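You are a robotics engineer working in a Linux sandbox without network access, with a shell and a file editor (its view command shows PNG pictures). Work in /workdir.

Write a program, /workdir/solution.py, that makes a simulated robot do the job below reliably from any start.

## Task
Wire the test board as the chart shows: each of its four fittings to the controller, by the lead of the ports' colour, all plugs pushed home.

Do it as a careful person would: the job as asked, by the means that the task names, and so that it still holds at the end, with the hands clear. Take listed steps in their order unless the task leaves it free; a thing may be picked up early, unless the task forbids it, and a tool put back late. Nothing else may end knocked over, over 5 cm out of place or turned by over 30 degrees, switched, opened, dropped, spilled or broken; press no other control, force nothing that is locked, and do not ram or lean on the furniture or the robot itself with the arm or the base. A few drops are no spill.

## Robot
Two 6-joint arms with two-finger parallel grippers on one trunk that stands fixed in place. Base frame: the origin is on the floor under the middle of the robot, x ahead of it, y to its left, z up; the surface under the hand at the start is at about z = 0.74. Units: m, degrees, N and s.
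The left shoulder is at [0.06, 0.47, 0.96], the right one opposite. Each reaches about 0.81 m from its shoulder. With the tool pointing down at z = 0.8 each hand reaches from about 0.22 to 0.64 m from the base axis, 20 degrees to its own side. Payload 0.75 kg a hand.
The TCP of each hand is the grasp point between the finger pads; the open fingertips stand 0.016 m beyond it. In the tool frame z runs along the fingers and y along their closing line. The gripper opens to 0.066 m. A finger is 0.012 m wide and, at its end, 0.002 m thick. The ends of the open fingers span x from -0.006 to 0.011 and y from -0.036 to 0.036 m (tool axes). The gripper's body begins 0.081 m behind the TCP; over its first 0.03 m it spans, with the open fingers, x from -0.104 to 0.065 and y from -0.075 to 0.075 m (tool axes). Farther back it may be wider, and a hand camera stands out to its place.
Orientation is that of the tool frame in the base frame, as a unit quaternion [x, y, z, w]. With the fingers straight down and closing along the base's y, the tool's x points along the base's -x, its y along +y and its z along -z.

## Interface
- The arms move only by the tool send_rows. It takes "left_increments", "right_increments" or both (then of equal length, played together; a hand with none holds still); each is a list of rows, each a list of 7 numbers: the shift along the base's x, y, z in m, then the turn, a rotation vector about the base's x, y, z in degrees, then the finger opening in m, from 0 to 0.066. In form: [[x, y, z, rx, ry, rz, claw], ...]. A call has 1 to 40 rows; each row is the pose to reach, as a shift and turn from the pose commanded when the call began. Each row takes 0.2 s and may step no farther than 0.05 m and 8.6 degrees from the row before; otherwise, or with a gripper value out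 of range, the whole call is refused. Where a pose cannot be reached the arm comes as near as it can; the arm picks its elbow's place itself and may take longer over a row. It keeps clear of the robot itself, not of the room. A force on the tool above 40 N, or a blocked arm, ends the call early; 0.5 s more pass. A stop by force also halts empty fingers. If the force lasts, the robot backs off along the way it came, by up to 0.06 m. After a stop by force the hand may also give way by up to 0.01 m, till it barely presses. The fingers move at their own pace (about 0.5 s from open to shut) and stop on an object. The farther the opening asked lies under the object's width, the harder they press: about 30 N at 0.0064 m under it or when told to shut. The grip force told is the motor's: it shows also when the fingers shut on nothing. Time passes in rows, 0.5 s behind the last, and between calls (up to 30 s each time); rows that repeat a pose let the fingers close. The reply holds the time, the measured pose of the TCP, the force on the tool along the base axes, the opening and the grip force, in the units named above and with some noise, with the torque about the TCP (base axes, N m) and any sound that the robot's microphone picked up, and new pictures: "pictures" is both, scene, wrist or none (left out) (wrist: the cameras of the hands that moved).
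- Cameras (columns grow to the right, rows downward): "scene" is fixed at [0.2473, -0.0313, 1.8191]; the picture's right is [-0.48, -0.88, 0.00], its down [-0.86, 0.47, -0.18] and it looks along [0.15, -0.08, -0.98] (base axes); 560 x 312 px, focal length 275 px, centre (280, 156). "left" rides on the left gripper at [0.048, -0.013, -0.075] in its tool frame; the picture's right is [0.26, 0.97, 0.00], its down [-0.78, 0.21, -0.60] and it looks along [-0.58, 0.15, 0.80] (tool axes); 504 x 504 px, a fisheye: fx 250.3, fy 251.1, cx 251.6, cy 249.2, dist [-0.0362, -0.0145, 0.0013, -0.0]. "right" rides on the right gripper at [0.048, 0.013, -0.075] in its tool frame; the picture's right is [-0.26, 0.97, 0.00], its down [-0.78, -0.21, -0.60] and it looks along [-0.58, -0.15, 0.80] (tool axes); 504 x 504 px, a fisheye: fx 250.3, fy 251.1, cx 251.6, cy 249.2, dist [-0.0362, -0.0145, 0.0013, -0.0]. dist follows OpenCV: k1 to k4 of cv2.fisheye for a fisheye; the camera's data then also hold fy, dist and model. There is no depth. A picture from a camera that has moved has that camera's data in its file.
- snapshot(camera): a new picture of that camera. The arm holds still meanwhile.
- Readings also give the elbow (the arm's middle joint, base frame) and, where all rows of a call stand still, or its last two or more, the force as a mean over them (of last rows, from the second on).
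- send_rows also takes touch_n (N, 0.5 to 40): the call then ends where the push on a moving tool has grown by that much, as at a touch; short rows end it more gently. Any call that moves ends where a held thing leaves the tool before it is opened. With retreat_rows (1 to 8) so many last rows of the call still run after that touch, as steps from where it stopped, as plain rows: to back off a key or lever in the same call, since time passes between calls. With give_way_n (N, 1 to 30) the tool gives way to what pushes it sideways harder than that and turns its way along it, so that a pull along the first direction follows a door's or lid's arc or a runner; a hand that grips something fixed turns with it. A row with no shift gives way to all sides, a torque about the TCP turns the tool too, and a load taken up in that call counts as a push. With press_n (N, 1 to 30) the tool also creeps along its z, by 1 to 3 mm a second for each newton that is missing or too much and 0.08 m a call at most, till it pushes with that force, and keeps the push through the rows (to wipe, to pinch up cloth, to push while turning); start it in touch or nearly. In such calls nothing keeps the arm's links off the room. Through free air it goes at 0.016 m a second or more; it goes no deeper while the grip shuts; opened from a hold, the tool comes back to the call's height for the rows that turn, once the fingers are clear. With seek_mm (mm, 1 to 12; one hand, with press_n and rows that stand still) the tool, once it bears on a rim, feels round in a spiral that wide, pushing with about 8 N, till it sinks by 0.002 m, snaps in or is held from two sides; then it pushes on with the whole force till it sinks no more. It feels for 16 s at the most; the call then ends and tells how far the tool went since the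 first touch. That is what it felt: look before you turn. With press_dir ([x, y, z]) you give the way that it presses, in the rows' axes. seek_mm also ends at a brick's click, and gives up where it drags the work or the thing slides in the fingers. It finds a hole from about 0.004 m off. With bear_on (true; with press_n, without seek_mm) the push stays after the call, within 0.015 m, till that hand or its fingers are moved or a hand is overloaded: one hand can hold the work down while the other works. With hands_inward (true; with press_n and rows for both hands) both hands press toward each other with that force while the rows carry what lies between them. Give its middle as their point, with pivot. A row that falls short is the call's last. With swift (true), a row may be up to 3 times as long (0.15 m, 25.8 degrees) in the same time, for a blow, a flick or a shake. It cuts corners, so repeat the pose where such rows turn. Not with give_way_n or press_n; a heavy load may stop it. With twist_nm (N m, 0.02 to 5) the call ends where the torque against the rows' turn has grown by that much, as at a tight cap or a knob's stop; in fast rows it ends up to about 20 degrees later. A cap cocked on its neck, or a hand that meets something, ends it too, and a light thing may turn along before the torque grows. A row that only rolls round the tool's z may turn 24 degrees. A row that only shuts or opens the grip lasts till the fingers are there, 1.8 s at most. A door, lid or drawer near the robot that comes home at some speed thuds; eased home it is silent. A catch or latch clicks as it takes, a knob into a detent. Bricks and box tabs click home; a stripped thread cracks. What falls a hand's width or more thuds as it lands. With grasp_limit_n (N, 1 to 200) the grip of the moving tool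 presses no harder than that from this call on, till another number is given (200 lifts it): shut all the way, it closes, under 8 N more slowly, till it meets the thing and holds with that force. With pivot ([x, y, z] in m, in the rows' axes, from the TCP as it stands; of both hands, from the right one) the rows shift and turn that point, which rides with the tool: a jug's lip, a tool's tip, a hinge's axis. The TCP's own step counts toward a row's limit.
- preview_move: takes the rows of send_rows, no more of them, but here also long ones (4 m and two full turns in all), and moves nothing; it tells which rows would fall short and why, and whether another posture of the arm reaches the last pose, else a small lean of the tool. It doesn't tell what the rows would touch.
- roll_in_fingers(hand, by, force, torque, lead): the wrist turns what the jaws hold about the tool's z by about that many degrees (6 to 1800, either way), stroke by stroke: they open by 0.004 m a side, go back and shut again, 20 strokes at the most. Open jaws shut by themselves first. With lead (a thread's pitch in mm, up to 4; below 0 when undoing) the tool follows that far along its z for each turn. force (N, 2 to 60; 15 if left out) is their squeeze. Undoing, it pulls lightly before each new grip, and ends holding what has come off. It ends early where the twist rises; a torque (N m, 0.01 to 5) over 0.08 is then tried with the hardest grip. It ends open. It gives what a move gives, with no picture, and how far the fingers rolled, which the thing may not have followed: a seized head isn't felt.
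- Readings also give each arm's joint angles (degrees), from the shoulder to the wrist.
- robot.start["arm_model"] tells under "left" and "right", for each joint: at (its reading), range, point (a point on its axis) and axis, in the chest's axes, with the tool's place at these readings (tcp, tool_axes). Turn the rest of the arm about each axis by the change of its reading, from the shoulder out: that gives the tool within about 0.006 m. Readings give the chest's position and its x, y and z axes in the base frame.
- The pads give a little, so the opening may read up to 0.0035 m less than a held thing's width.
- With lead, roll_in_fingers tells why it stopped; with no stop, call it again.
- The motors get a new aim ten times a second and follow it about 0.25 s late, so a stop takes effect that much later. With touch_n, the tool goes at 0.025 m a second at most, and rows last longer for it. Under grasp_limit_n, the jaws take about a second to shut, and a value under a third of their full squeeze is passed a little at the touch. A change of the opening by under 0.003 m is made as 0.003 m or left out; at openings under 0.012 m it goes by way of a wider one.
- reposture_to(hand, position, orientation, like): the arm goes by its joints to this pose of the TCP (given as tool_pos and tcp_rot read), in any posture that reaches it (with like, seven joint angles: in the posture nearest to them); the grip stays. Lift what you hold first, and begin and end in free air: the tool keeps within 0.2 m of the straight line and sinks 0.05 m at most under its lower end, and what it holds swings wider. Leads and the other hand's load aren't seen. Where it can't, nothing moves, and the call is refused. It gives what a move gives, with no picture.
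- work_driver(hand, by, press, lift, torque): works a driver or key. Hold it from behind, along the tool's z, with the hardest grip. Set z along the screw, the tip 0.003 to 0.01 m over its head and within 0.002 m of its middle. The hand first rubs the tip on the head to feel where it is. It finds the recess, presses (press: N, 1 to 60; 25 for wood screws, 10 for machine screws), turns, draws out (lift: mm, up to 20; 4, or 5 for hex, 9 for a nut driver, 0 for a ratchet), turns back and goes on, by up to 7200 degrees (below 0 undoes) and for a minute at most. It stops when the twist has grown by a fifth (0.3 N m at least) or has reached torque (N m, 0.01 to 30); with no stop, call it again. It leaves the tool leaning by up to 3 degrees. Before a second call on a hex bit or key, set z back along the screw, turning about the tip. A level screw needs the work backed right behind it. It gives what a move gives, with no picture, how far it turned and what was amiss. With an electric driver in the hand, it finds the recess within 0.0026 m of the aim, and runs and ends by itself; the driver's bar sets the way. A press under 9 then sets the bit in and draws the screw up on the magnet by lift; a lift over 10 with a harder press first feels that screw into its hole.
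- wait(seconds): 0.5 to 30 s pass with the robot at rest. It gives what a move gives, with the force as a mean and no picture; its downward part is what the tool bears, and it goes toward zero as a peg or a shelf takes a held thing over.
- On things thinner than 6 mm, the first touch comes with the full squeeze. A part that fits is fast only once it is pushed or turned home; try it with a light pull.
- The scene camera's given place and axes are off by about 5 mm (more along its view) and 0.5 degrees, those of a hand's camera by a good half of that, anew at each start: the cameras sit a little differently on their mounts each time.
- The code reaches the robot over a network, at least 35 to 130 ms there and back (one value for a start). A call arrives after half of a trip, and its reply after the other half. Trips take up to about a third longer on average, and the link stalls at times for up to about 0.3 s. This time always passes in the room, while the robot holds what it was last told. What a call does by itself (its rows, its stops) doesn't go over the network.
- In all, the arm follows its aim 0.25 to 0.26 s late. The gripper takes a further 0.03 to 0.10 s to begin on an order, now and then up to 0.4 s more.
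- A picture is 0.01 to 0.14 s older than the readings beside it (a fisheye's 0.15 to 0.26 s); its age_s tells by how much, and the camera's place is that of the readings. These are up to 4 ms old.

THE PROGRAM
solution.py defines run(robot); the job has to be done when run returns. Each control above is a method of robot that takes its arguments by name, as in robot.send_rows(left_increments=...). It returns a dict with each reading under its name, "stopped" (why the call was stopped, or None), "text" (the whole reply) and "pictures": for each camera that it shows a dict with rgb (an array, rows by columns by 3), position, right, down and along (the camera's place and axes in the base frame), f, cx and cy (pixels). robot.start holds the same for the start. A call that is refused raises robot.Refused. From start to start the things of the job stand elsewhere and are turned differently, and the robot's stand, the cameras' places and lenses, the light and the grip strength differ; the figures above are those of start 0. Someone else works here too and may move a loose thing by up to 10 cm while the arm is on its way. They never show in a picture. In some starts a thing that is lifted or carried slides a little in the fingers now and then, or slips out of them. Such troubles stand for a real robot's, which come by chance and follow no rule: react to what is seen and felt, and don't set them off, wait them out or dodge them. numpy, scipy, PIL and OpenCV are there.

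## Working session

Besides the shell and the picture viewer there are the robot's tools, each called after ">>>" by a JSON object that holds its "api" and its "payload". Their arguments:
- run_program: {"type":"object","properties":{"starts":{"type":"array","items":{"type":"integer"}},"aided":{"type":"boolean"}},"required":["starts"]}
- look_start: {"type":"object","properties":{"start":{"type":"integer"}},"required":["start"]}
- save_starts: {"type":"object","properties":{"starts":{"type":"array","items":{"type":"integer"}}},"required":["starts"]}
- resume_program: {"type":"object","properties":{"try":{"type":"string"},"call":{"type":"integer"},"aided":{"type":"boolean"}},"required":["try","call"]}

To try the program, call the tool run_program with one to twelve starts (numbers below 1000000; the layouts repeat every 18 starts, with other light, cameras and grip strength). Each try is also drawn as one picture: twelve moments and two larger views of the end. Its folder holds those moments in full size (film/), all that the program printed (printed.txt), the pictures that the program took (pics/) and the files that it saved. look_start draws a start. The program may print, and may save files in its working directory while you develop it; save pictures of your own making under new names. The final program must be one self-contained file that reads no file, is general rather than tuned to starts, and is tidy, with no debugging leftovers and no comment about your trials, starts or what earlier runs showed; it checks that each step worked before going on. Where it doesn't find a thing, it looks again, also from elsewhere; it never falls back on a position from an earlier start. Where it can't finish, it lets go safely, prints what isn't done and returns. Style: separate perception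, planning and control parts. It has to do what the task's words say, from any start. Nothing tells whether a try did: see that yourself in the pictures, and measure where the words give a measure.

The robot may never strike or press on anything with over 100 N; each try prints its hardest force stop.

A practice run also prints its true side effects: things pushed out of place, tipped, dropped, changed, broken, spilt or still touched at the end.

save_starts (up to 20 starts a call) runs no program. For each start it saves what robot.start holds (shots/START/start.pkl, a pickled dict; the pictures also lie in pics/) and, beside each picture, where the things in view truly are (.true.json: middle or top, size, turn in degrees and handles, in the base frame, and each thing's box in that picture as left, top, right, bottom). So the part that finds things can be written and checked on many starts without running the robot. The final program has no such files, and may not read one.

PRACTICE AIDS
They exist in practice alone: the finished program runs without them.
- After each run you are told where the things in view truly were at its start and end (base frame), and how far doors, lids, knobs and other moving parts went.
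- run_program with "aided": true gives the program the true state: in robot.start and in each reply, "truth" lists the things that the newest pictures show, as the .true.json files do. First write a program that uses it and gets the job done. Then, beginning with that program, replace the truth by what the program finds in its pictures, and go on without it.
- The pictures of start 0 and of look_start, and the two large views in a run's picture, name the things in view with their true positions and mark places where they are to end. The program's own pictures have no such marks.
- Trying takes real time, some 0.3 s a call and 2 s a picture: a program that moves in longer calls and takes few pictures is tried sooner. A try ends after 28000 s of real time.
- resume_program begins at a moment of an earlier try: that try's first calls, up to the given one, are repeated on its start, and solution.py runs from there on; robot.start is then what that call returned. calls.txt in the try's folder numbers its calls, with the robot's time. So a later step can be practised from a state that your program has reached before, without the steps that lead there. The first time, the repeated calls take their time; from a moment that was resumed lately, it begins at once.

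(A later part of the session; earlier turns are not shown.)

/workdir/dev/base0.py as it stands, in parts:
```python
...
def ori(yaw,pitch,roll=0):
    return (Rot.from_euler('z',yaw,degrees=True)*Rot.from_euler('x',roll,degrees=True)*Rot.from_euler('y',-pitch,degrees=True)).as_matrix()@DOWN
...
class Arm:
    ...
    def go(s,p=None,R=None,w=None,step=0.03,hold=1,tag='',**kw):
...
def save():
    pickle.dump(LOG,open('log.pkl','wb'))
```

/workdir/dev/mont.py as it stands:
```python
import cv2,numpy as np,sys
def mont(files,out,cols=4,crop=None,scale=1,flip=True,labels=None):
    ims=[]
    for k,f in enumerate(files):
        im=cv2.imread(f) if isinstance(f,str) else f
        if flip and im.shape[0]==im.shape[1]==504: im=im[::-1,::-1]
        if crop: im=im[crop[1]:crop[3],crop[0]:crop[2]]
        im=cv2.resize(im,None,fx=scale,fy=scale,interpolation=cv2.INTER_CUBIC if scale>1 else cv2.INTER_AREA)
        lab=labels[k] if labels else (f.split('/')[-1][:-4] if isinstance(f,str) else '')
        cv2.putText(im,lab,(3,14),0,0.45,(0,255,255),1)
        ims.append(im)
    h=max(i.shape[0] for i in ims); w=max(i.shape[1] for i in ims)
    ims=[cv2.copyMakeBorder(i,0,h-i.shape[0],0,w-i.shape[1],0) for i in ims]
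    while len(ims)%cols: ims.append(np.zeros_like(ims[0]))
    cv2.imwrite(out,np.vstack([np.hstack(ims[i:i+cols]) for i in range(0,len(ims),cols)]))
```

View /workdir/tmp/a.png

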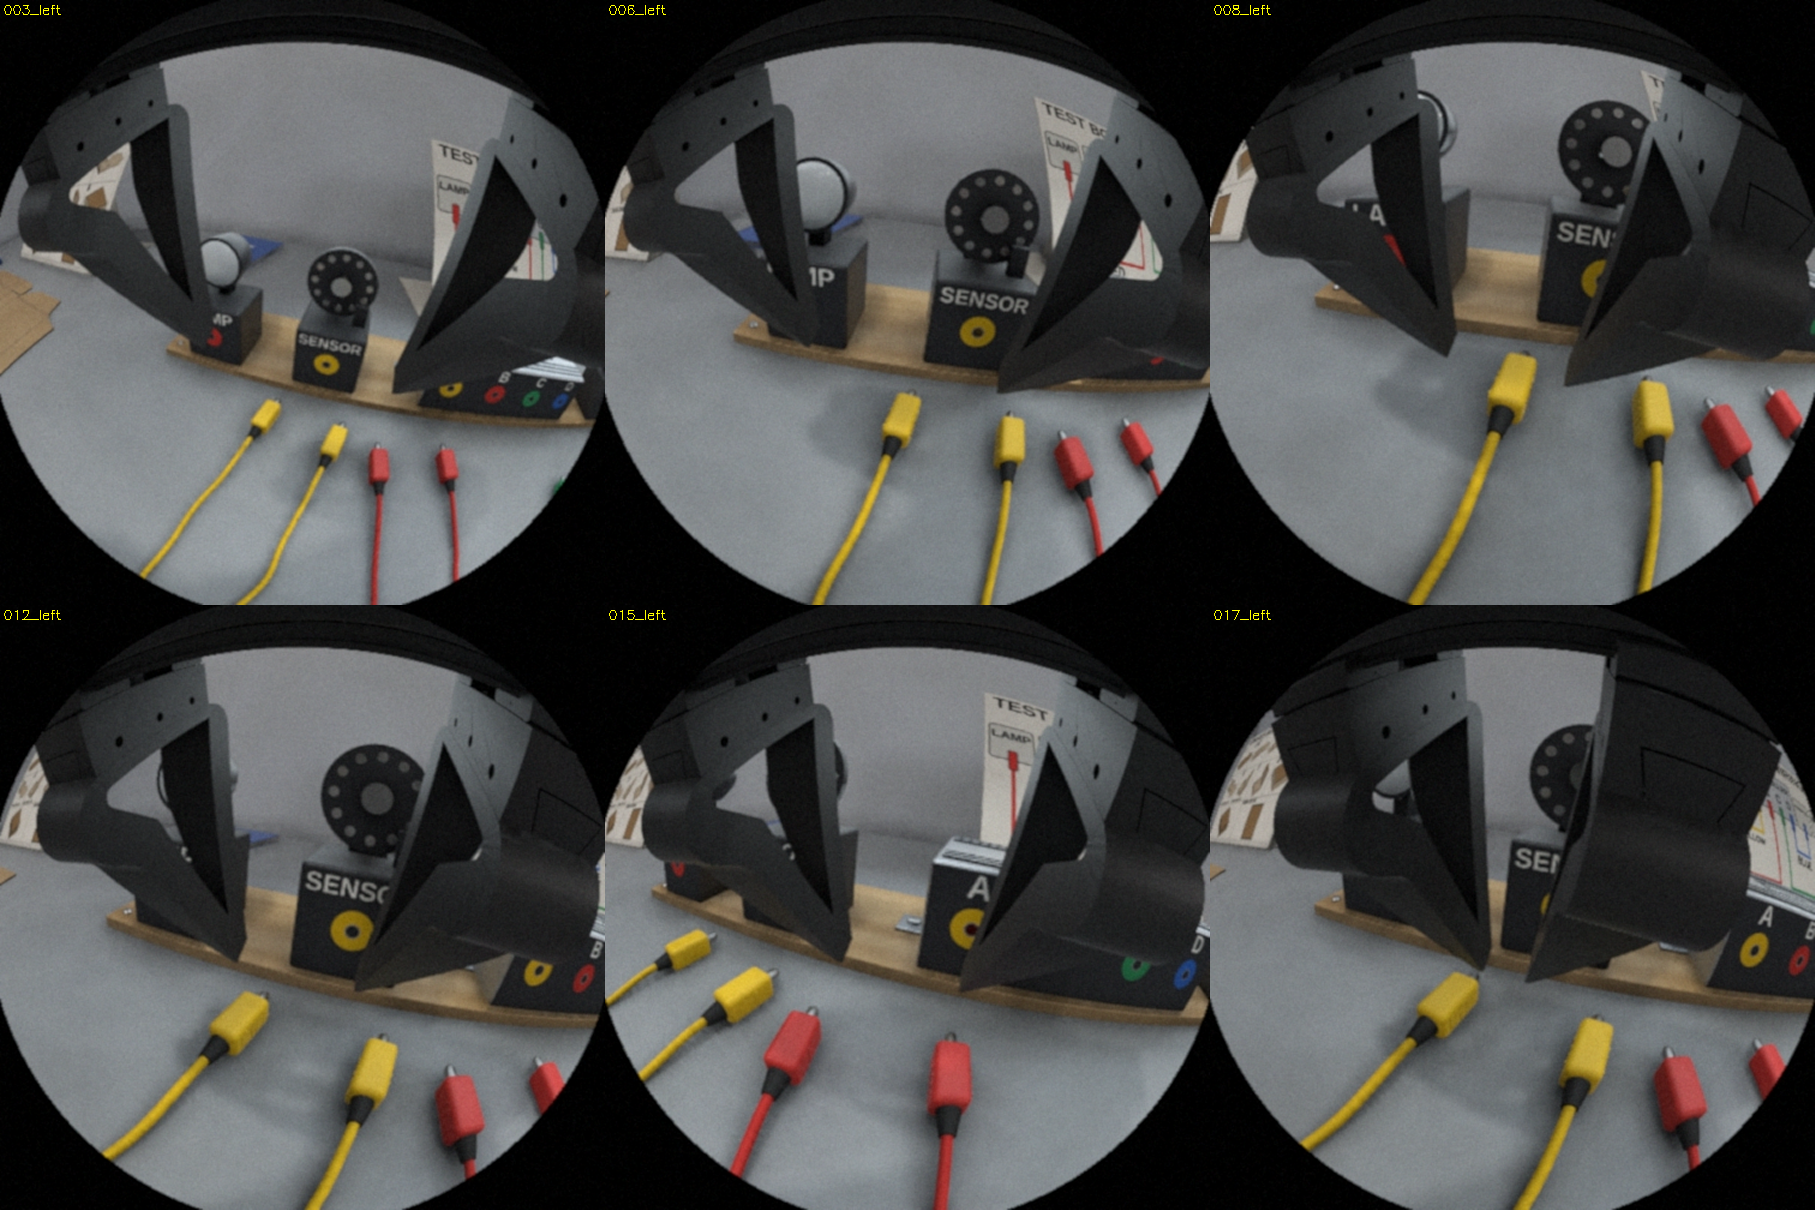

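```bash
cd /workdir; python3 -c "
import sys; sys.path.insert(0,'dev')
from mont import *
a=cv2.imread('runs/003_start0/pics/015_left.png')[::-1,::-1]
b=cv2.imread('runs/003_start0/pics/012_left.png')[::-1,::-1]
c=cv2.imread('runs/003_start0/pics/008_left.png')[::-1,::-1]
mont([a[325:445,100:220],a[340:460,230:350],b[215:335,235:355],a[255:345,40:160][:120],a[240:360,384:504],c[280:400,330:450]],'tmp/a.png',3,scale=4)
"
```

```text
(no output)
```

View /workdir/tmp/a.png

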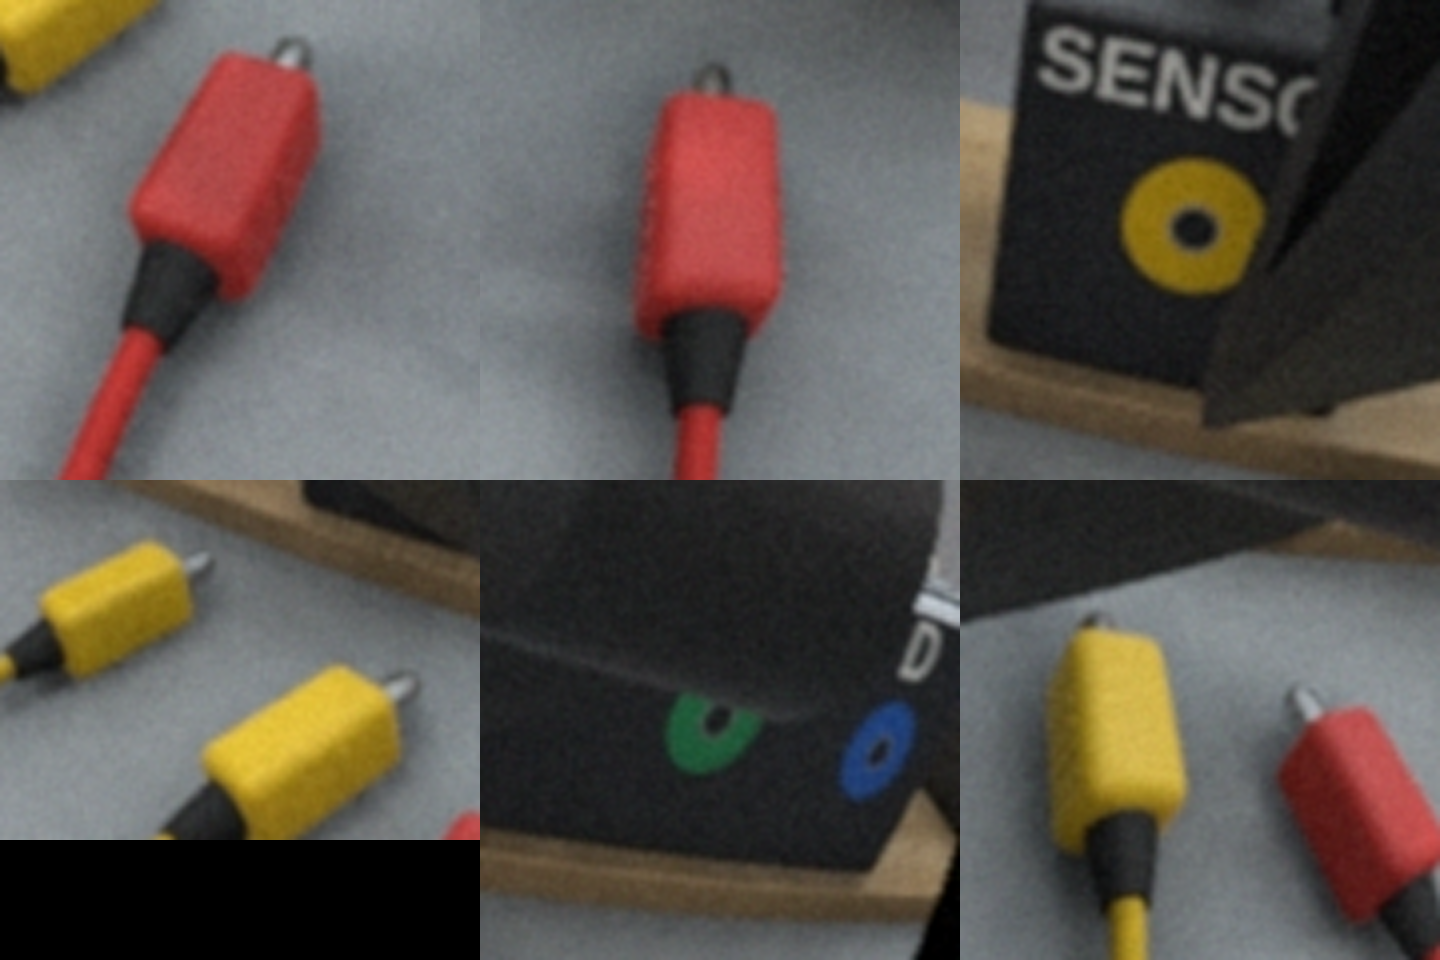

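```bash
cd /workdir; cat > dev/vis0.py <<'EOF'
import numpy as np, cv2, pickle, json
from scipy.spatial.transform import Rotation as Rot
from scipy.optimize import least_squares
from scipy import ndimage as ndi
np.set_printoptions(precision=4, suppress=True, linewidth=200)
class Cam:
    def __init__(s,p):
        s.rgb=p['rgb']; s.pos=np.array(p['position'],float)
        M=np.array([p['right'],p['down'],p['along']],float).T
        u,_,vt=np.linalg.svd(M); s.R=u@vt
        s.f=np.array([p['f'],p.get('fy',p['f'])]); s.c=np.array([p['cx'],p['cy']]); s.k=np.array(p['dist']) if 'dist' in p else None
    def proj_c(s,X):
        X=np.asarray(X,float)
        if s.k is None: return X[...,:2]/X[...,2:]*s.f+s.c
        r=np.maximum(np.hypot(X[...,0],X[...,1]),1e-12); t=np.arctan2(r,X[...,2]); t2=t*t;k=s.k
        td=t*(1+t2*(k[0]+t2*(k[1]+t2*(k[2]+t2*k[3]))))
        return X[...,:2]*(td/r)[...,None]*s.f+s.c
    def proj(s,X): return s.proj_c((np.asarray(X)-s.pos)@s.R)
    def ray_c(s,uv):
        m=(np.asarray(uv,float)-s.c)/s.f
        if s.k is None:
            d=np.concatenate([m,np.ones(m.shape[:-1]+(1,))],-1); return d/np.linalg.norm(d,axis=-1,keepdims=True)
        td=np.maximum(np.linalg.norm(m,axis=-1),1e-12); t=td.copy();k=s.k
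        for _ in range(8):
            t2=t*t; t=td/(1+t2*(k[0]+t2*(k[1]+t2*(k[2]+t2*k[3]))))
        return np.concatenate([m*(np.sin(t)/td)[...,None],np.cos(t)[...,None]],-1)
    def ray(s,uv): return s.ray_c(uv)@s.R.T
    def hit(s,uv,z):
        d=s.ray(uv); return s.pos+d*((z-s.pos[2])/d[...,2])[...,None]
def loadpic(path):
    p=json.load(open(path[:-4]+'.json')); p['rgb']=cv2.imread(path)[:,:,::-1].copy(); return p
EOF
python3 -c "
import sys; sys.path.insert(0,'dev')
from vis0 import *
# hue/sat statistics of saturated blobs across starts
for i in range(0,18):
  for c in ['left','right']:
    im=cv2.imread(f'shots/{i}/pics/000_{c}.png'); hsv=cv2.cvtColor(cv2.GaussianBlur(im,(0,0),0.8),cv2.COLOR_BGR2HSV_FULL)
    T=json.load(open(f'shots/{i}/pics/000_{c}.true.json'))['things']
    out={}
    for t in T:
        if 'plug' in t['name'] and 'box' in t:
            l,tp,r,b=t['box']
            if (r-l)*(b-tp)<300: continue
            h=hsv[tp:b,l:r].reshape(-1,3).astype(float); ch=h[:,1]*h[:,2]
            k=np.argsort(-ch)[:40]; hh=h[k].copy(); hh[:,0]=(hh[:,0]*360/256+60)%360-60
            out[t['name'][:3]]=tuple(int(x) for x in np.median(hh,0))
    g=im[60:200,120:380].reshape(-1,3); 
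    if i%2==0 or c=='left': print(i,c,out,np.median(g,0)[::-1])
"
```

```text
0 left {'red': (1, 153, 221), 'yel': (47, 181, 245), 'blu': (219, 167, 200), 'gre': (147, 138, 159)} [151. 156. 160.]
0 right {'gre': (149, 132, 154)} [137. 145. 151.]
1 left {'red': (0, 87, 77), 'yel': (59, 176, 255), 'blu': (220, 165, 191), 'gre': (143, 139, 179)} [192. 185. 182.]
2 left {'red': (1, 170, 175), 'yel': (43, 197, 217)} [122. 116. 116.]
2 right {'red': (1, 169, 190), 'yel': (45, 189, 235), 'gre': (144, 134, 150)} [144. 144. 148.]
3 left {'red': (0, 157, 186), 'yel': (47, 180, 210), 'blu': (220, 166, 152), 'gre': (149, 134, 133)} [126. 130. 137.]
4 left {'red': (1, 149, 212), 'yel': (50, 171, 254), 'blu': (219, 149, 221), 'gre': (147, 120, 191)} [164. 168. 172.]
4 right {'red': (1, 155, 226), 'yel': (56, 166, 245), 'blu': (215, 150, 249), 'gre': (150, 134, 224)} [186. 205. 213.]
5 left {'red': (1, 160, 185), 'yel': (46, 182, 225), 'blu': (219, 162, 167), 'gre': (142, 131, 146)} [135. 134. 133.]
6 left {'yel': (49, 178, 237), 'blu': (219, 172, 207), 'gre': (147, 141, 166)} [144. 151. 156.]
6 right {'yel': (54, 175, 246), 'blu': (219, 161, 243), 'gre': (147, 128, 199)} [168. 174. 180.]
7 left {'red': (0, 157, 198), 'yel': (49, 173, 253), 'blu': (219, 172, 197), 'gre': (150, 143, 167)} [156. 164. 172.]
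8 left {'red': (1, 154, 166), 'blu': (220, 145, 155), 'gre': (143, 115, 126)} [129. 128. 128.]
8 right {'blu': (219, 147, 224)} [158. 158. 160.]
numpy/_core/fromnumeric.py:3860: RuntimeWarning: Mean of empty slice.
  return _methods._mean(a, axis=axis, dtype=dtype,
numpy/_core/_methods.py:136: RuntimeWarning: invalid value encountered in divide
  ret = um.true_divide(
Traceback (most recent call last):
  File "<string>", line 16, in <module>
    out[t['name'][:3]]=tuple(int(x) for x in np.median(hh,0))
                       ~~~~~^^^^^^^^^^^^^^^^^^^^^^^^^^^^^^^^^
  File "<string>", line 16, in <genexpr>
    out[t['name'][:3]]=tuple(int(x) for x in np.median(hh,0))
                             ~~~^^^
ValueError: cannot convert float NaN to integer
```

```bash
cd /workdir; cat >> dev/vis0.py <<'EOF'
HUES={'red':0,'yellow':49,'green':147,'blue':219}
def chroma(rgb,col):
    r,g,b=[rgb[...,i].astype(np.float32) for i in range(3)]
    return {'red':r-(g+b)/2,'yellow':(r+g)/2-b,'green':g-r,'blue':b-r}[col]
def colmask(rgb,col):
    hsv=cv2.cvtColor(cv2.GaussianBlur(rgb,(0,0),0.8).astype(np.float32)/255,cv2.COLOR_RGB2HSV)
    dh=np.abs((hsv[...,0]-HUES[col]+180)%360-180)
    tol={'red':14,'yellow':12,'green':22,'blue':14}[col]
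    sm={'red':0.38,'yellow':0.48,'green':0.33,'blue':0.42}[col]
    return (dh<tol)&(hsv[...,1]>sm)&(hsv[...,1]*hsv[...,2]>0.08)
def refine(ch,pts,nrm,w=3.0):
    t=np.arange(-w,w+0.01,0.25)
    P=pts[:,None]+t[None,:,None]*nrm[:,None]
    v=ndi.map_coordinates(ch,[P[...,1],P[...,0]],order=1,mode='nearest')
    hi=v[:,:4].mean(1); lo=v[:,-4:].mean(1)
    s=np.clip((v-lo[:,None])/np.maximum(hi-lo,1e-3)[:,None],0,1)
    off=-w+(s[:,1:]+s[:,:-1]).sum(1)/2*0.25
    return pts+off[:,None]*nrm,hi,lo
def outline(ch,mask):
    cs,_=cv2.findContours(mask.astype(np.uint8),cv2.RETR_EXTERNAL,cv2.CHAIN_APPROX_NONE)
    c=max(cs,key=len)[:,0].astype(float)
    s=ndi.gaussian_filter1d(c,1.5,axis=0,mode='wrap'); t=np.roll(s,-1,0)-np.roll(s,1,0); t/=np.maximum(np.linalg.norm(t,axis=1,keepdims=True),1e-9)
    n=np.c_[-t[:,1],t[:,0]]
    if np.sum((s-s.mean(0))*n)<0: n=-n
    p=s+0.5*n
    for _ in range(2): p,hi,lo=refine(ch,p,n,2.5)
    return p,n,hi,lo
SG=np.array([[a,b,c] for a in(-1,1) for b in(-1,1) for c in(-1,1)],float)
ED=np.array([(i,j) for i in range(8) for j in range(i) if np.sum(SG[i]!=SG[j])==1])
def boxdist(d,c,A,half,r):
    """signed distance of rays d (from origin) to rounded box with centre c, axes cols A"""
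    h=np.asarray(half)-r
    dl=d@A; cl=c@A
    s=np.full(len(d),-1.)
    for i in range(3):
        n=np.cross(dl,np.eye(3)[i]); n/=np.maximum(np.linalg.norm(n,axis=1,keepdims=True),1e-9)
        s=np.maximum(s,np.abs(n@cl)-np.abs(n)@h)
    V=cl+SG*h
    P=V[None]-(dl@V.T)[...,None]*dl[:,None]
    a=P[:,ED[:,0]]; e=P[:,ED[:,1]]-a
    t=np.clip(-(a*e).sum(-1)/np.maximum((e*e).sum(-1),1e-14),0,1)
    o=np.linalg.norm(a+t[...,None]*e,axis=-1).min(1)
    return np.where(s<0,s,o)-r
EOF
cat > dev/t1.py <<'EOF'
import sys; sys.path.insert(0,'dev')
from vis0 import *
LOG=pickle.load(open('runs/003_start0/log.pkl','rb'))
pics=[Cam(l['r']['pictures']['left']) for l in LOG if 'left' in l['r'].get('pictures',{})]
truth=[t for t in LOG[2]['r']['truth'] if 'plug' in t['name']]
obs=[];rings=[]
for i,c in enumerate(pics):
    for col in HUES:
        m=colmask(c.rgb,col); ch=cv2.GaussianBlur(chroma(c.rgb,col),(0,0),0.5)
        mf=ndi.binary_fill_holes(m)
        lab,n=ndi.label(mf)
        for k in range(1,n+1):
            b=lab==k
            if b.sum()<80: continue
            p,nr,hi,lo=outline(ch,b)
            cen=p.mean(0); X=c.hit(cen,0.747)
            hole=(b&~m).sum()
            if hole>2:
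                e=cv2.fitEllipse(p.astype(np.float32))
                print(i,col,'ring',cen,e[1],hole); rings.append((i,col,p,hi))
                continue
            for t in truth:
                if t['name'].startswith(col) and np.linalg.norm(X-t['centre'])<0.025 and b.sum()/cv2.contourArea(cv2.convexHull(p.astype(np.float32)))>0.85 and b.sum()>250:
                    out=ndi.map_coordinates(c.rgb.mean(2),(p+3*nr).T[::-1],order=1)
                    ok=out>75
                    if ok.mean()>0.7:
                        obs.append((i,t,c.ray_c(p[ok]))); print(i,col,'plug',(X-t['centre'])*1000,b.sum(),ok.mean())
pickle.dump((obs,rings),open('tmp/obs.pkl','wb'))
n=len(pics)
def pose(i,x):
    c=pics[i]; v=x[4+6*i:10+6*i]
    return c.pos+v[:3]/1000, Rot.from_rotvec(v[3:],degrees=True).as_matrix()@c.R
def res(x):
    out=[]
    for i,t,d in obs:
        p,R=pose(i,x); A=Rot.from_euler('z',t['yaw']+90,degrees=True).as_matrix()
        cen=np.array(t['centre'])+A[:,0]*x[3]/1000
        out.append(boxdist(d@R.T,cen-p,A,np.array([x[0],x[1],x[1]])/1000,x[2]/1000)/np.linalg.norm(cen-p)*250)
    out.append(x[4:]*0.3)
    return np.concatenate(out)
x=np.r_[14,7,2,0,np.zeros(6*n)]
s=least_squares(res,x,loss='soft_l1',f_scale=0.5)
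print(s.x[:4]); print(s.x[4:].reshape(-1,6)); print(np.std(s.fun))
EOF
python3 dev/t1.py
```

```text
0 red plug [-6.8459 -3.0044  0.    ] 451 0.8571428571428571
0 red plug [-8.1539 -2.6879  0.    ] 409 0.8591549295774648
0 yellow plug [-6.0007 -3.257   0.    ] 400 0.8591549295774648
0 yellow plug [-4.5089 -4.6576  0.    ] 396 0.8615384615384616
1 red plug [-6.3028 -1.849   0.    ] 603 0.8717948717948718
1 yellow plug [-3.4175 -1.0487  0.    ] 904 0.8245614035087719
1 yellow ring [192.9661 226.9956] (25.387374877929688, 30.034761428833008) 7
2 red plug [-5.6966 -2.3766  0.    ] 736 0.8372093023255814
2 yellow plug [-3.33    0.2729  0.    ] 1498 0.7515923566878981
3 red ring [248.2611 255.6335] (33.84014892578125, 37.16254425048828) 93
4 yellow plug [-4.7036 -1.1099  0.    ] 1491 0.7751937984496124
4 yellow ring [ 55.9251 197.1621] (19.757545471191406, 24.09514617919922) 23
4 yellow ring [210.2653 231.9819] (34.104095458984375, 35.54111862182617) 95
5 red plug [-5.4606  0.9252  0.    ] 1879 0.7941176470588235
5 red plug [-3.5826  0.2575  0.    ] 1840 0.8211920529801324
5 yellow plug [-3.254  -0.5485  0.    ] 1364 0.825
5 yellow plug [-1.7597 -3.1927  0.    ] 797 0.8297872340425532
5 blue ring [ 20.1314 195.7532] (14.73905086517334, 27.263992309570312) 4
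6 yellow ring [ 50.1364 215.8433] (20.664264678955078, 30.870363235473633) 25
7 red plug [-10.2333  -0.5851   0.    ] 474 0.8243243243243243
7 yellow plug [-7.7292 -1.2885  0.    ] 507 0.8607594936708861
7 yellow plug [-5.9199 -2.7019  0.    ] 514 0.8648648648648649
7 yellow ring [227.2708 161.1416] (17.997390747070312, 24.150056838989258) 5
[14.7808  7.0452  3.4176 -2.2916]
[[-0.5917 -2.5999  1.3933  0.547  -0.6231  1.8026]
 [-0.002  -2.2674  0.1215  0.4392 -0.1817  1.497 ]
 [ 0.7562 -2.0535 -1.0735  0.21   -0.0307  1.2717]
 [ 0.     -0.      0.     -0.      0.     -0.    ]
 [ 0.9236 -0.3628 -1.291  -0.5473 -1.2737  1.7011]
 [ 1.8656 -4.8621  0.3013  0.793  -0.157   2.0482]
 [-0.     -0.     -0.      0.     -0.     -0.    ]
 [-0.7323 -2.0218  0.5806  0.2083 -1.1672  1.7486]]
0.2671023274869339
```

```bash
cd /workdir; cat >> dev/t1.py <<'EOF'
x=s.x
# triangulate rings
def cens(i):
    c=pics[i]; out={}
    for col in HUES:
        m=ndi.binary_fill_holes(colmask(c.rgb,col)); ch=cv2.GaussianBlur(chroma(c.rgb,col),(0,0),0.5); lab,n=ndi.label(m)
        for k in range(1,n+1):
            b=lab==k
            if b.sum()<60: continue
            p,nr,hi,lo=outline(ch,b); e=cv2.fitEllipse(p.astype(np.float32))
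            a=np.radians(e[2]); q=(p-e[0])@np.array([[np.cos(a),-np.sin(a)],[np.sin(a),np.cos(a)]])/(np.array(e[1])/2)
            err=np.std(np.linalg.norm(q,axis=1))*np.mean(e[1])/2
            if err<0.25:
                pp,R=pose(i,x); d=c.ray_c(e[0])@R.T; X=pp+d*(0.77-pp[2])/d[2]
                out[(col,round(X[1],1))]=(pp,d,c.ray_c(p)@R.T,X)
    return out
allr={}
for i in (0,1,2,4,5,7):
    for k,v in cens(i).items(): allr.setdefault(k,[]).append(v); print(i,k,v[3])
for k,v in allr.items():
    if len(v)<2: continue
    def rr(y):
        n=np.array([np.cos(y[4]),np.sin(y[4]),0]); o=[]
        for pp,d,D,_ in v:
            P=pp+D*(((y[:3]-pp)@n)/(D@n))[:,None]; o.append(np.linalg.norm(P-y[:3],axis=1)-y[3])
        return np.concatenate(o)*1000
    q=least_squares(rr,np.r_[v[0][3],0.01,0]); print(k,len(v),q.x,np.degrees(q.x[4]),np.std(q.fun))
EOF
python3 dev/t1.py | tail -28
```

```text
[14.7808  7.0452  3.4176 -2.2916]
[[-0.5917 -2.5999  1.3933  0.547  -0.6231  1.8026]
 [-0.002  -2.2674  0.1215  0.4392 -0.1817  1.497 ]
 [ 0.7562 -2.0535 -1.0735  0.21   -0.0307  1.2717]
 [ 0.     -0.      0.     -0.      0.     -0.    ]
 [ 0.9236 -0.3628 -1.291  -0.5473 -1.2737  1.7011]
 [ 1.8656 -4.8621  0.3013  0.793  -0.157   2.0482]
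 [-0.     -0.     -0.      0.     -0.     -0.    ]
 [-0.7323 -2.0218  0.5806  0.2083 -1.1672  1.7486]]
0.2671023274869339
0 ('red', np.float64(-0.0)) [ 0.5547 -0.0248  0.77  ]
0 ('yellow', np.float64(0.2)) [0.5539 0.1514 0.77  ]
0 ('green', np.float64(-0.1)) [ 0.5549 -0.0781  0.77  ]
0 ('blue', np.float64(-0.1)) [ 0.5551 -0.1323  0.77  ]
1 ('red', np.float64(-0.0)) [ 0.5459 -0.0219  0.77  ]
1 ('yellow', np.float64(0.1)) [0.5573 0.147  0.77  ]
4 ('red', np.float64(-0.0)) [ 0.5712 -0.0485  0.77  ]
5 ('blue', np.float64(-0.1)) [ 0.5599 -0.1342  0.77  ]
7 ('red', np.float64(-0.0)) [ 0.5538 -0.0267  0.77  ]
7 ('red', np.float64(0.3)) [0.5519 0.2681 0.77  ]
7 ('yellow', np.float64(0.0)) [0.5535 0.0272 0.77  ]
7 ('yellow', np.float64(0.2)) [0.5529 0.1507 0.77  ]
7 ('green', np.float64(-0.1)) [ 0.5542 -0.081   0.77  ]
7 ('blue', np.float64(-0.1)) [ 0.5542 -0.1351  0.77  ]
('red', np.float64(-0.0)) 4 [ 0.5414 -0.0139  0.7818  0.0104 -0.1573] -9.014898188286942 1.4872686735387803
('yellow', np.float64(0.2)) 2 [0.5427 0.1506 0.7789 0.0113 0.006 ] 0.3457625405998578 0.12778005342878795
('green', np.float64(-0.1)) 2 [ 0.5411 -0.0647  0.7814  0.0105 -0.1125] -6.448545981399563 0.30861463879444667
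('blue', np.float64(-0.1)) 3 [ 0.5446 -0.1185  0.7779  0.0107 -0.197 ] -11.286807453752031 1.2233607225166567
```

```bash
cd /workdir; cat dev/base0.py > solution.py; cat >> solution.py <<'EOF'
def run(robot):
    import io,contextlib
    with contextlib.redirect_stdout(io.StringIO()):
        L=Arm(robot,'left'); R=Arm(robot,'right')
        LOG.append(dict(tag='start',r=robot.start))
        R.go([0.33,-0.3,0.98],ori(0,20))
        rng=np.random.default_rng(0)
        p0=np.array([0.46,0.13,0.86])
        L.go(p0,ori(0,30),tag='init')
        for ax in range(3):
            for d in [2,4,6,8,10,12,14,16,14,12,10,8,6,4,2,0,-2,-4,0]:
                L.go(p0+np.eye(3)[ax]*d/1000,tag=f'ax{ax}',hold=0)
        for k in range(3):
            r=robot.wait(seconds=1); LOG.append(dict(tag='wait',side='left',cp=L.cp,cR=L.cR,r=r))
        for k in range(50):
            L.go(p0+rng.normal(size=3)*0.008,Rot.from_rotvec(rng.normal(size=3)*1.5,degrees=True).as_matrix()@ori(0,30),tag='rand',hold=k%3)
        L.go([0.35,0.3,0.95])
        p0=np.array([0.46,-0.1,0.86])
        R.go(p0,ori(0,30),tag='init')
        for k in range(50):
            R.go(p0+rng.normal(size=3)*0.008,Rot.from_rotvec(rng.normal(size=3)*1.5,degrees=True).as_matrix()@ori(0,30),tag='rand',hold=k%3)
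    print(robot.preview_move(right_increments=[[0.05,0.1,-0.08,0,0,0,0.02],[0.1,0.2,-0.08,0,0,0,0.02]]))
    for l in LOG: l['r'].pop('truth',None)
    save()
EOF
```

```text
(no output)
```

>>> {"api": "run_program", "payload": {"starts": [0]}}

```text
start 0: the program ran to its end; ended at 156 s after 165 calls; force stops 0; side effects: none; picture: runs/004_start0/film.png
truly, at the start (base frame, m): red lead middle [0.363, 0.045, 0.743]; red plug middle [0.473, 0.09, 0.747], turned -82.0 degrees; red plug middle [0.481, 0.03, 0.747], turned -82.0 degrees; yellow lead middle [0.379, 0.177, 0.743]; yellow plug middle [0.497, 0.188, 0.747], turned -99.0 degrees; yellow plug middle [0.488, 0.128, 0.747], turned -99.0 degrees; blue lead middle [0.349, -0.213, 0.743]; blue plug middle [0.451, -0.273, 0.747], turned -106.0 degrees; blue plug middle [0.468, -0.216, 0.747], turned -106.0 degrees; green lead middle [0.324, -0.087, 0.743]; green plug middle [0.417, -0.161, 0.747], turned -114.0 degrees; green plug middle [0.441, -0.107, 0.747], turned -114.0 degrees
truly, at the end (base frame, m): red lead middle [0.363, 0.045, 0.743]; red plug middle [0.473, 0.09, 0.747], turned -82.0 degrees; red plug middle [0.481, 0.03, 0.747], turned -82.0 degrees; yellow lead middle [0.379, 0.177, 0.743]; yellow plug middle [0.497, 0.188, 0.747], turned -99.0 degrees; yellow plug middle [0.488, 0.128, 0.747], turned -99.0 degrees; blue lead middle [0.349, -0.213, 0.743]; blue plug middle [0.451, -0.273, 0.747], turned -106.0 degrees; blue plug middle [0.468, -0.216, 0.747], turned -106.0 degrees; green lead middle [0.324, -0.087, 0.743]; green plug middle [0.417, -0.161, 0.747], turned -114.0 degrees; green plug middle [0.441, -0.107, 0.747], turned -114.0 degrees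; brown box lid flap middle [0.425, 0.533, 0.741], turned to 0.0 degrees (shut 90.0, open 0.0); wiring chart middle [0.825, -0.158, 0.873], turned -80.0 degrees; brown box right lid wing middle [0.314, 0.631, 0.741], turned to 0.0 degrees (shut 90.0, open 0.0); brown box lid middle [0.425, 0.634, 0.741], turned to 0.0 degrees (shut 90.0, open 0.0)
truly, parts that move: brown box lid flap turns from 90 (shut) to 0 (open) degrees: 0 at the start, 0 to 0 on the way, 0 at the end; brown box right lid wing turns from 90 (shut) to 0 (open) degrees: 0 at the start, 0 to 0 on the way, 0 at the end; brown box lid turns from 90 (shut) to 0 (open) degrees: 0 at the start, 0 to 0 on the way, 0 at the end; brown box left lid wing turns from 90 (shut) to 0 (open) degrees: 0 at the start, 0 to 0 on the way, 0 at the end
{'stopped': None, 'text': 'right hand would fall short: row 2 (row 2: joint 2 at its end (1 is at the shoulder); short by 0.103 m and 0.0 degrees; no clear posture reaches the last pose from here)', 'right hand would fall short': 'row 2 (row 2: joint 2 at its end (1 is at the shoulder); short by 0.103 m and 0.0 degrees; no clear posture reaches the last pose from here)', 'pictures': {}}
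```

```bash
cd /workdir; cat > dev/kin0.py <<'EOF'
import numpy as np
from scipy.spatial.transform import Rotation as Rot
class Kin:
    def __init__(s,start,side):
        m=start['arm_model'][side]; J=[0,1,3,4,5,6]; s.J=J
        C=np.array(start['chest axes']).T; o=np.array(start['chest position'])
        s.at=np.array(m['at'])[J]; s.rng=np.array(m['range'])[J]
        s.pt=np.array(m['point'])[J]@C.T+o; s.ax=np.array(m['axis'])[J]@C.T; s.ax/=np.linalg.norm(s.ax,axis=1,keepdims=True)
        s.tcp=C@np.array(m['tcp'])+o; u,_,vt=np.linalg.svd(C@np.array(m['tool_axes']).T); s.R0=u@vt
    def fk(s,q):
        R=np.eye(3);t=np.zeros(3);A=[];P=[]
        for a,p,d in zip(s.ax,s.pt,np.radians(q-s.at)):
            A.append(R@a);P.append(R@p+t)
            r=Rot.from_rotvec(a*d).as_matrix(); t=t+R@(p-r@p); R=R@r
        p=R@s.tcp+t; A=np.array(A);P=np.array(P)
        return p,R@s.R0,np.vstack([np.cross(A,p-P).T,A.T])
    def ik(s,p,R,q):
        q=np.array(q,float)
        for _ in range(30):
            p1,R1,J=s.fk(q); e=np.r_[p-p1,Rot.from_matrix(R@R1.T).as_rotvec()]
            if np.abs(e).max()<1e-6: break
            d=np.linalg.solve(J.T@J+1e-6*np.eye(6),J.T@e); d*=min(1,0.4/np.abs(d).max()); q=np.clip(q+np.degrees(d),s.rng[:,0],s.rng[:,1])
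        return q,np.abs(e).max()
EOF
cat > dev/t2.py <<'EOF'
import sys; sys.path.insert(0,'dev')
from kin0 import *
import pickle
np.set_printoptions(precision=2, suppress=True, linewidth=200)
LOG=pickle.load(open('runs/004_start0/log.pkl','rb'))
K={s:Kin(LOG[0]['r'],s) for s in('left','right')}
prev=None
for n,l in enumerate(LOG[2:]):
    s=l['side'];r=l['r'];k=K[s]
    q=np.array(r[s+'_joint angles'])[k.J]; p=np.array(r[s+'_tool_pos']);R=Rot.from_quat(r[s+'_tcp_rot']).as_matrix()
    qm,_=k.ik(p,R,q); qc,_=k.ik(l['cp'],l['cR'],q); p1,R1,J=k.fk(q)
    tau=J.T@np.r_[r[s+'_wrist_force'],r[s+'_moment']]
    if n<20 or 56<n<76 or n>150: print(l['tag'],r['time_s'],'fkerr',((p1-p)*1000).round(1),'dq',qm-prev if prev is not None else '','e',qc-qm,'tau',tau)
    prev=qm
EOF
python3 dev/t2.py
```

```text
init 4.0 fkerr [ 0.1 -0.5  0.3] dq  e [-0.22  1.01 -0.91 -0.25  0.75  0.85] tau [ 0.51 -1.87 -1.68 -0.19 -0.47 -0.02]
ax0 4.7 fkerr [ 0.2 -0.1  0.3] dq [-0.11  0.22 -0.06  0.07 -0.03 -0.11] e [-0.3   1.01 -1.23 -0.17  0.83  0.63] tau [ 0.2  -0.44  0.9   0.17  0.66  0.01]
ax0 5.5 fkerr [0.4 0.2 0.6] dq [-0.25  0.23 -0.09  0.16  0.07 -0.24] e [-0.24  0.99 -1.53 -0.19  0.8   0.53] tau [-0.72  0.26  2.35  0.27  1.39  0.06]
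ax0 6.3 fkerr [-0.1 -0.1  0.3] dq [-0.14  0.21 -0.36  0.13  0.05 -0.27] e [-0.28  0.99 -1.56 -0.17  0.8   0.47] tau [-0.74  0.33  2.36  0.2   1.39  0.  ]
ax0 7.0 fkerr [ 0.1 -0.3 -0. ] dq [-0.2   0.11 -0.3   0.17  0.07 -0.37] e [-0.27  1.1  -1.65 -0.19  0.79  0.5 ] tau [-0.1  -0.04  1.93  0.29  1.13  0.03]
ax0 7.8 fkerr [ 0.4 -0.4  0.5] dq [-0.28  0.32 -0.43  0.14 -0.04 -0.39] e [-0.17  1.01 -1.61 -0.18  0.88  0.56] tau [-0.45  0.23  2.37  0.25  1.38  0.01]
ax0 8.6 fkerr [-0.1  0.   0.4] dq [-0.12  0.15 -0.3   0.14  0.04 -0.37] e [-0.24  1.08 -1.71 -0.16  0.91  0.59] tau [-0.36  0.18  1.95  0.23  1.12  0.03]
ax0 9.3 fkerr [-0.3 -0.5 -0.2] dq [-0.24  0.12 -0.28  0.15  0.05 -0.26] e [-0.18  1.18 -1.83 -0.16  0.92  0.52] tau [-0.84 -0.19  2.03  0.17  1.35  0.07]
ax0 10.1 fkerr [ 0.3 -0.   0.2] dq [-0.12  0.3  -0.52  0.16  0.13 -0.3 ] e [-0.25  1.1  -1.72 -0.17  0.86  0.48] tau [-0.16  0.32  2.47  0.35  1.35  0.02]
ax0 10.9 fkerr [0.2 0.1 0.2] dq [-0.    0.02 -0.04  0.01  0.01 -0.02] e [-0.07  0.85 -1.28 -0.33  0.78  0.83] tau [-0.48  0.46  1.61  0.19  0.9   0.05]
ax0 11.6 fkerr [0.3 0.1 0.3] dq [-0.02 -0.    0.    0.   -0.01 -0.02] e [ 0.13  0.63 -0.88 -0.49  0.72  1.19] tau [-0.1  -0.85 -0.79 -0.2  -0.24 -0.05]
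ax0 12.4 fkerr [0.4 0.3 0.2] dq [0.02 0.03 0.11 0.01 0.1  0.25] e [ 0.3   0.38 -0.6  -0.65  0.56  1.27] tau [-0.26 -0.35 -1.47 -0.31 -0.71 -0.04]
ax0 13.2 fkerr [0.4 0.3 0.2] dq [ 0.02 -0.03  0.51 -0.44 -0.13  0.69] e [ 0.46  0.2  -0.71 -0.35  0.63  0.92] tau [-0.18 -0.36 -1.78 -0.3  -0.87  0.01]
ax0 13.9 fkerr [-0.  -0.3  0.2] dq [ 0.11 -0.01  0.28 -0.09 -0.07  0.12] e [ 0.54 -0.02 -0.61 -0.42  0.64  1.14] tau [ 0.17 -1.04 -2.47 -0.38 -1.12 -0.01]
ax0 14.7 fkerr [0.5 0.2 0. ] dq [ 0.28 -0.02  0.28 -0.14  0.05  0.41] e [ 0.45 -0.21 -0.5  -0.43  0.54  1.06] tau [ 0.19 -0.02 -2.   -0.27 -1.17 -0.01]
ax0 15.5 fkerr [ 0.3 -0.2  0.1] dq [ 0.26 -0.04  0.61 -0.66 -0.24  1.13] e [ 0.38 -0.39 -0.73  0.08  0.72  0.27] tau [ 0.15  0.7  -1.66 -0.18 -1.18  0.01]
ax0 16.2 fkerr [-0.1 -0.4  0.5] dq [ 0.04  0.02  0.12 -0.01  0.07  0.18] e [ 0.52 -0.63 -0.47 -0.06  0.6   0.43] tau [ 0.02  1.12 -1.79 -0.27 -1.31 -0.05]
ax0 17.0 fkerr [ 0.1  0.1 -0.1] dq [ 0.26 -0.36  0.51 -0.15 -0.    0.4 ] e [ 0.45 -0.48 -0.6  -0.05  0.56  0.36] tau [ 0.29  0.4  -2.1  -0.29 -1.33 -0.02]
ax0 17.8 fkerr [ 0.  -0.4  0.8] dq [ 0.12 -0.16  0.31 -0.07 -0.17  0.24] e [ 0.52 -0.53 -0.53 -0.13  0.69  0.46] tau [ 0.34  0.4  -2.14 -0.27 -1.4  -0.02]
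ax0 18.5 fkerr [ 0.3 -0.4  0.8] dq [ 0.08 -0.01  0.04 -0.19 -0.02  0.22] e [ 0.06 -0.1  -1.32  0.36  0.8  -0.43] tau [ 0.25  1.12 -0.54 -0.01 -0.63  0.01]
ax2 47.7 fkerr [ 0.4  0.1 -0. ] dq [ 0.03  0.07 -0.05  0.14  0.39 -0.16] e [ 0.1   0.44 -0.71  0.19  0.67 -0.13] tau [ 0.43 -0.01 -0.41  0.09 -0.35  0.07]
wait 49.2 fkerr [ 0.6 -0.1  0.2] dq [-0.01 -0.02  0.07  0.01 -0.03  0.  ] e [ 0.11  0.46 -0.78  0.18  0.7  -0.13] tau [ 0.04 -0.08 -0.47 -0.03 -0.31  0.06]
wait 50.8 fkerr [-0.4 -0.  -0.3] dq [ 0.    0.01  0.   -0.01 -0.01  0.01] e [ 0.11  0.45 -0.79  0.19  0.72 -0.15] tau [-0.04 -0.24 -0.33 -0.06 -0.16  0.02]
wait 52.4 fkerr [-0.2 -0.2  0.7] dq [ 0.   -0.01  0.04 -0.02 -0.03  0.03] e [ 0.11  0.46 -0.83  0.21  0.74 -0.17] tau [ 0.09 -0.66 -0.98 -0.13 -0.46  0.03]
rand 53.1 fkerr [-0.2 -0.3  0.6] dq [-0.02 -0.   -0.05 -0.34  0.68  0.15] e [ 0.47  0.25 -1.22 -0.44  0.9   0.84] tau [-0.64  0.39  0.91  0.06  0.46  0.02]
rand 54.1 fkerr [ 0.5 -0.1  0.8] dq [-1.31  0.01  1.52 -0.55 -4.3   0.48] e [-0.41  0.48 -0.67 -0.07  0.29  0.1 ] tau [ 0.24 -1.01 -1.82 -0.25 -0.74 -0.01]
rand 55.5 fkerr [-0.2  0.2 -0. ] dq [ 2.95 -0.34  3.23 -2.41  0.03  4.56] e [ 0.34 -0.43 -0.71 -0.07  0.93  0.44] tau [ 0.61  0.93 -1.86 -0.16 -1.45 -0.03]
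rand 56.2 fkerr [ 0.  -0.2  0.5] dq [-1.62  0.01 -3.61  1.1   4.44 -4.21] e [-0.03  0.97 -1.58 -0.24  1.01  0.3 ] tau [-0.62  0.26  2.38  0.31  1.38  0.03]
rand 57.2 fkerr [0.3 0.5 0.4] dq [-0.3   0.71 -0.23  0.98 -3.08  0.28] e [-0.45  0.84 -1.44  0.49  0.52 -0.11] tau [-0.29  0.1   2.02  0.15  1.18 -0.09]
rand 58.4 fkerr [-0.2  0.  -0.4] dq [ 1.14  0.03 -0.12  0.98  3.66 -0.02] e [ 0.35 -0.01 -1.3   0.06  0.67 -0.05] tau [-0.84  0.81  1.26  0.19  0.54  0.12]
rand 59.2 fkerr [-0.2 -0.  -0.3] dq [ 0.75 -0.01 -1.02 -2.9   2.48  2.79] e [ 0.5   0.12 -1.27 -0.5   0.75  0.83] tau [-0.5   0.72  1.51  0.2   0.66 -0.04]
rand 60.1 fkerr [-0.2  0.  -0.2] dq [-3.39  0.05 -2.17  7.53 -1.11 -7.09] e [ 0.05  1.03 -1.5  -0.14  0.64  0.36] tau [-0.22  0.56  2.36  0.35  1.37  0.05]
rand 61.5 fkerr [0.4 0.4 0.3] dq [-0.53 -0.05  2.41 -2.97 -4.64  1.24] e [-0.14 -0.36 -0.71  0.25  0.64 -0.02] tau [ 0.56  0.63 -1.44 -0.13 -1.04 -0.03]
rand 62.2 fkerr [0.6 0.2 0.2] dq [ 3.73 -1.25  2.79 -4.56  1.33  4.18] e [ 0.06 -0.56 -0.34 -0.57  0.65  0.72] tau [ 0.97  0.55 -2.3  -0.15 -1.68  0.02]
rand 63.2 fkerr [-0.2 -0.2  0.1] dq [-0.1  -0.06 -3.91  5.75  2.66 -4.68] e [-0.48  0.5  -1.45  0.    0.51  0.09] tau [0.09 1.18 2.12 0.4  0.85 0.06]
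rand 64.4 fkerr [ 0.   0.6 -0.3] dq [-3.99 -0.01  1.84  0.13 -5.05  0.06] e [-0.03  0.06 -0.32 -0.27  0.25  0.42] tau [ 0.27 -0.08 -1.13 -0.05 -0.62  0.02]
rand 65.1 fkerr [ 0.  -0.3  0.5] dq [ 2.32  0.02 -2.19 -1.67  3.75  2.15] e [ 0.12  0.82 -1.25 -0.21  0.47  0.45] tau [-0.41 -0.18  1.82  0.14  1.19 -0.06]
rand 66.1 fkerr [ 0.1 -0.6  0.1] dq [-1.   -0.86  5.63 -1.14 -4.56 -1.36] e [-0.3  -0.52 -0.26 -0.53  0.23  0.16] tau [ 0.64  0.94 -1.81  0.   -1.32  0.1 ]
rand 67.3 fkerr [ 0.1 -0.2  0.1] dq [ 3.1   0.25 -2.48 -3.17  7.02  6.11] e [ 0.1   0.95 -1.27  0.21  0.59  0.32] tau [-0.92  0.26  2.07  0.17  1.24 -0.03]
rand 145.3 fkerr [-0.   0.5  0.5] dq [ 0.76 -0.01 -0.11 -2.98 -3.04  1.3 ] e [ 0.16  0.03 -0.94 -0.23  0.41  0.3 ] tau [-0.06  0.34 -0.53 -0.02 -0.38  0.03]
rand 146.0 fkerr [0.6 0.3 0.4] dq [-0.01  0.7   1.1  -4.42 -0.28  8.07] e [-0.45  1.1  -0.93 -0.1   0.2   0.43] tau [ 0.57 -1.7  -1.5  -0.17 -0.42  0.01]
rand 147.0 fkerr [ 0.2 -0.1 -0.2] dq [-0.04 -0.75 -0.92  6.07  3.64 -5.91] e [-0.2  -0.4  -2.01 -0.09  0.85 -0.06] tau [ 0.31  2.37  1.24  0.35 -0.09  0.04]
rand 148.2 fkerr [ 0.2 -0.   0.4] dq [-0.23 -0.03 -0.05 -0.09 -0.67 -0.98] e [-0.33 -0.17 -1.6  -0.02  0.58 -0.24] tau [0.14 1.48 1.33 0.42 0.45 0.13]
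rand 148.9 fkerr [0.  0.3 0.1] dq [ 0.    1.08 -0.1  -3.9  -1.22  5.57] e [ 0.28  1.16 -1.59  0.03  0.51  0.11] tau [-0.34 -0.59  0.42 -0.04  0.58 -0.04]
rand 149.9 fkerr [-0.2  0.6 -0.1] dq [-1.02 -0.04  0.86  1.81 -2.53 -7.08] e [-0.28 -0.15 -0.93  0.21  0.62 -0.35] tau [ 0.89  0.07 -1.78 -0.08 -1.18  0.04]
rand 151.0 fkerr [-0.   0.3  0.4] dq [ 0.42 -0.93 -1.34  3.45  4.2  -0.12] e [ 0.32 -0.58 -1.48 -0.28  0.44  0.68] tau [-0.17  2.7   1.69  0.18  0.18 -0.08]
rand 151.8 fkerr [-0.3 -0.  -0. ] dq [-0.   -0.02  0.38 -4.52 -1.59  0.76] e [ 0.27 -0.27 -0.83 -0.22  0.53 -0.03] tau [ 0.04  0.05 -1.85 -0.33 -1.15 -0.03]
rand 152.8 fkerr [ 0.4 -0.3  0. ] dq [ 0.02 -0.06 -0.03  3.09  2.26  0.85] e [ 0.27  0.61 -1.73  0.07  0.87  0.32] tau [-0.17  0.76  1.68  0.12  0.92 -0.11]
rand 153.9 fkerr [-0.   0.1  0.4] dq [ 1.01  0.04  1.09 -4.46 -2.79  2.61] e [ 0.3   0.43 -1.02 -0.23  0.63  0.26] tau [ 0.26 -1.08 -1.41 -0.23 -0.54 -0.04]
rand 154.7 fkerr [-0.2  0.1  0.4] dq [ 0.87  0.82 -0.05  0.07  0.74  3.41] e [ 0.12  0.94 -1.44  0.57  0.82 -0.46] tau [ 0.39 -1.26 -0.26 -0.01  0.15 -0.04]
rand 155.7 fkerr [ 0.5 -0.3  0.1] dq [-0.53  0.29 -0.09 -2.61 -0.52 -1.38] e [-0.26  0.75 -1.42 -0.01  0.45 -0.04] tau [-0.51 -0.4   0.98  0.1   0.88  0.03]
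```

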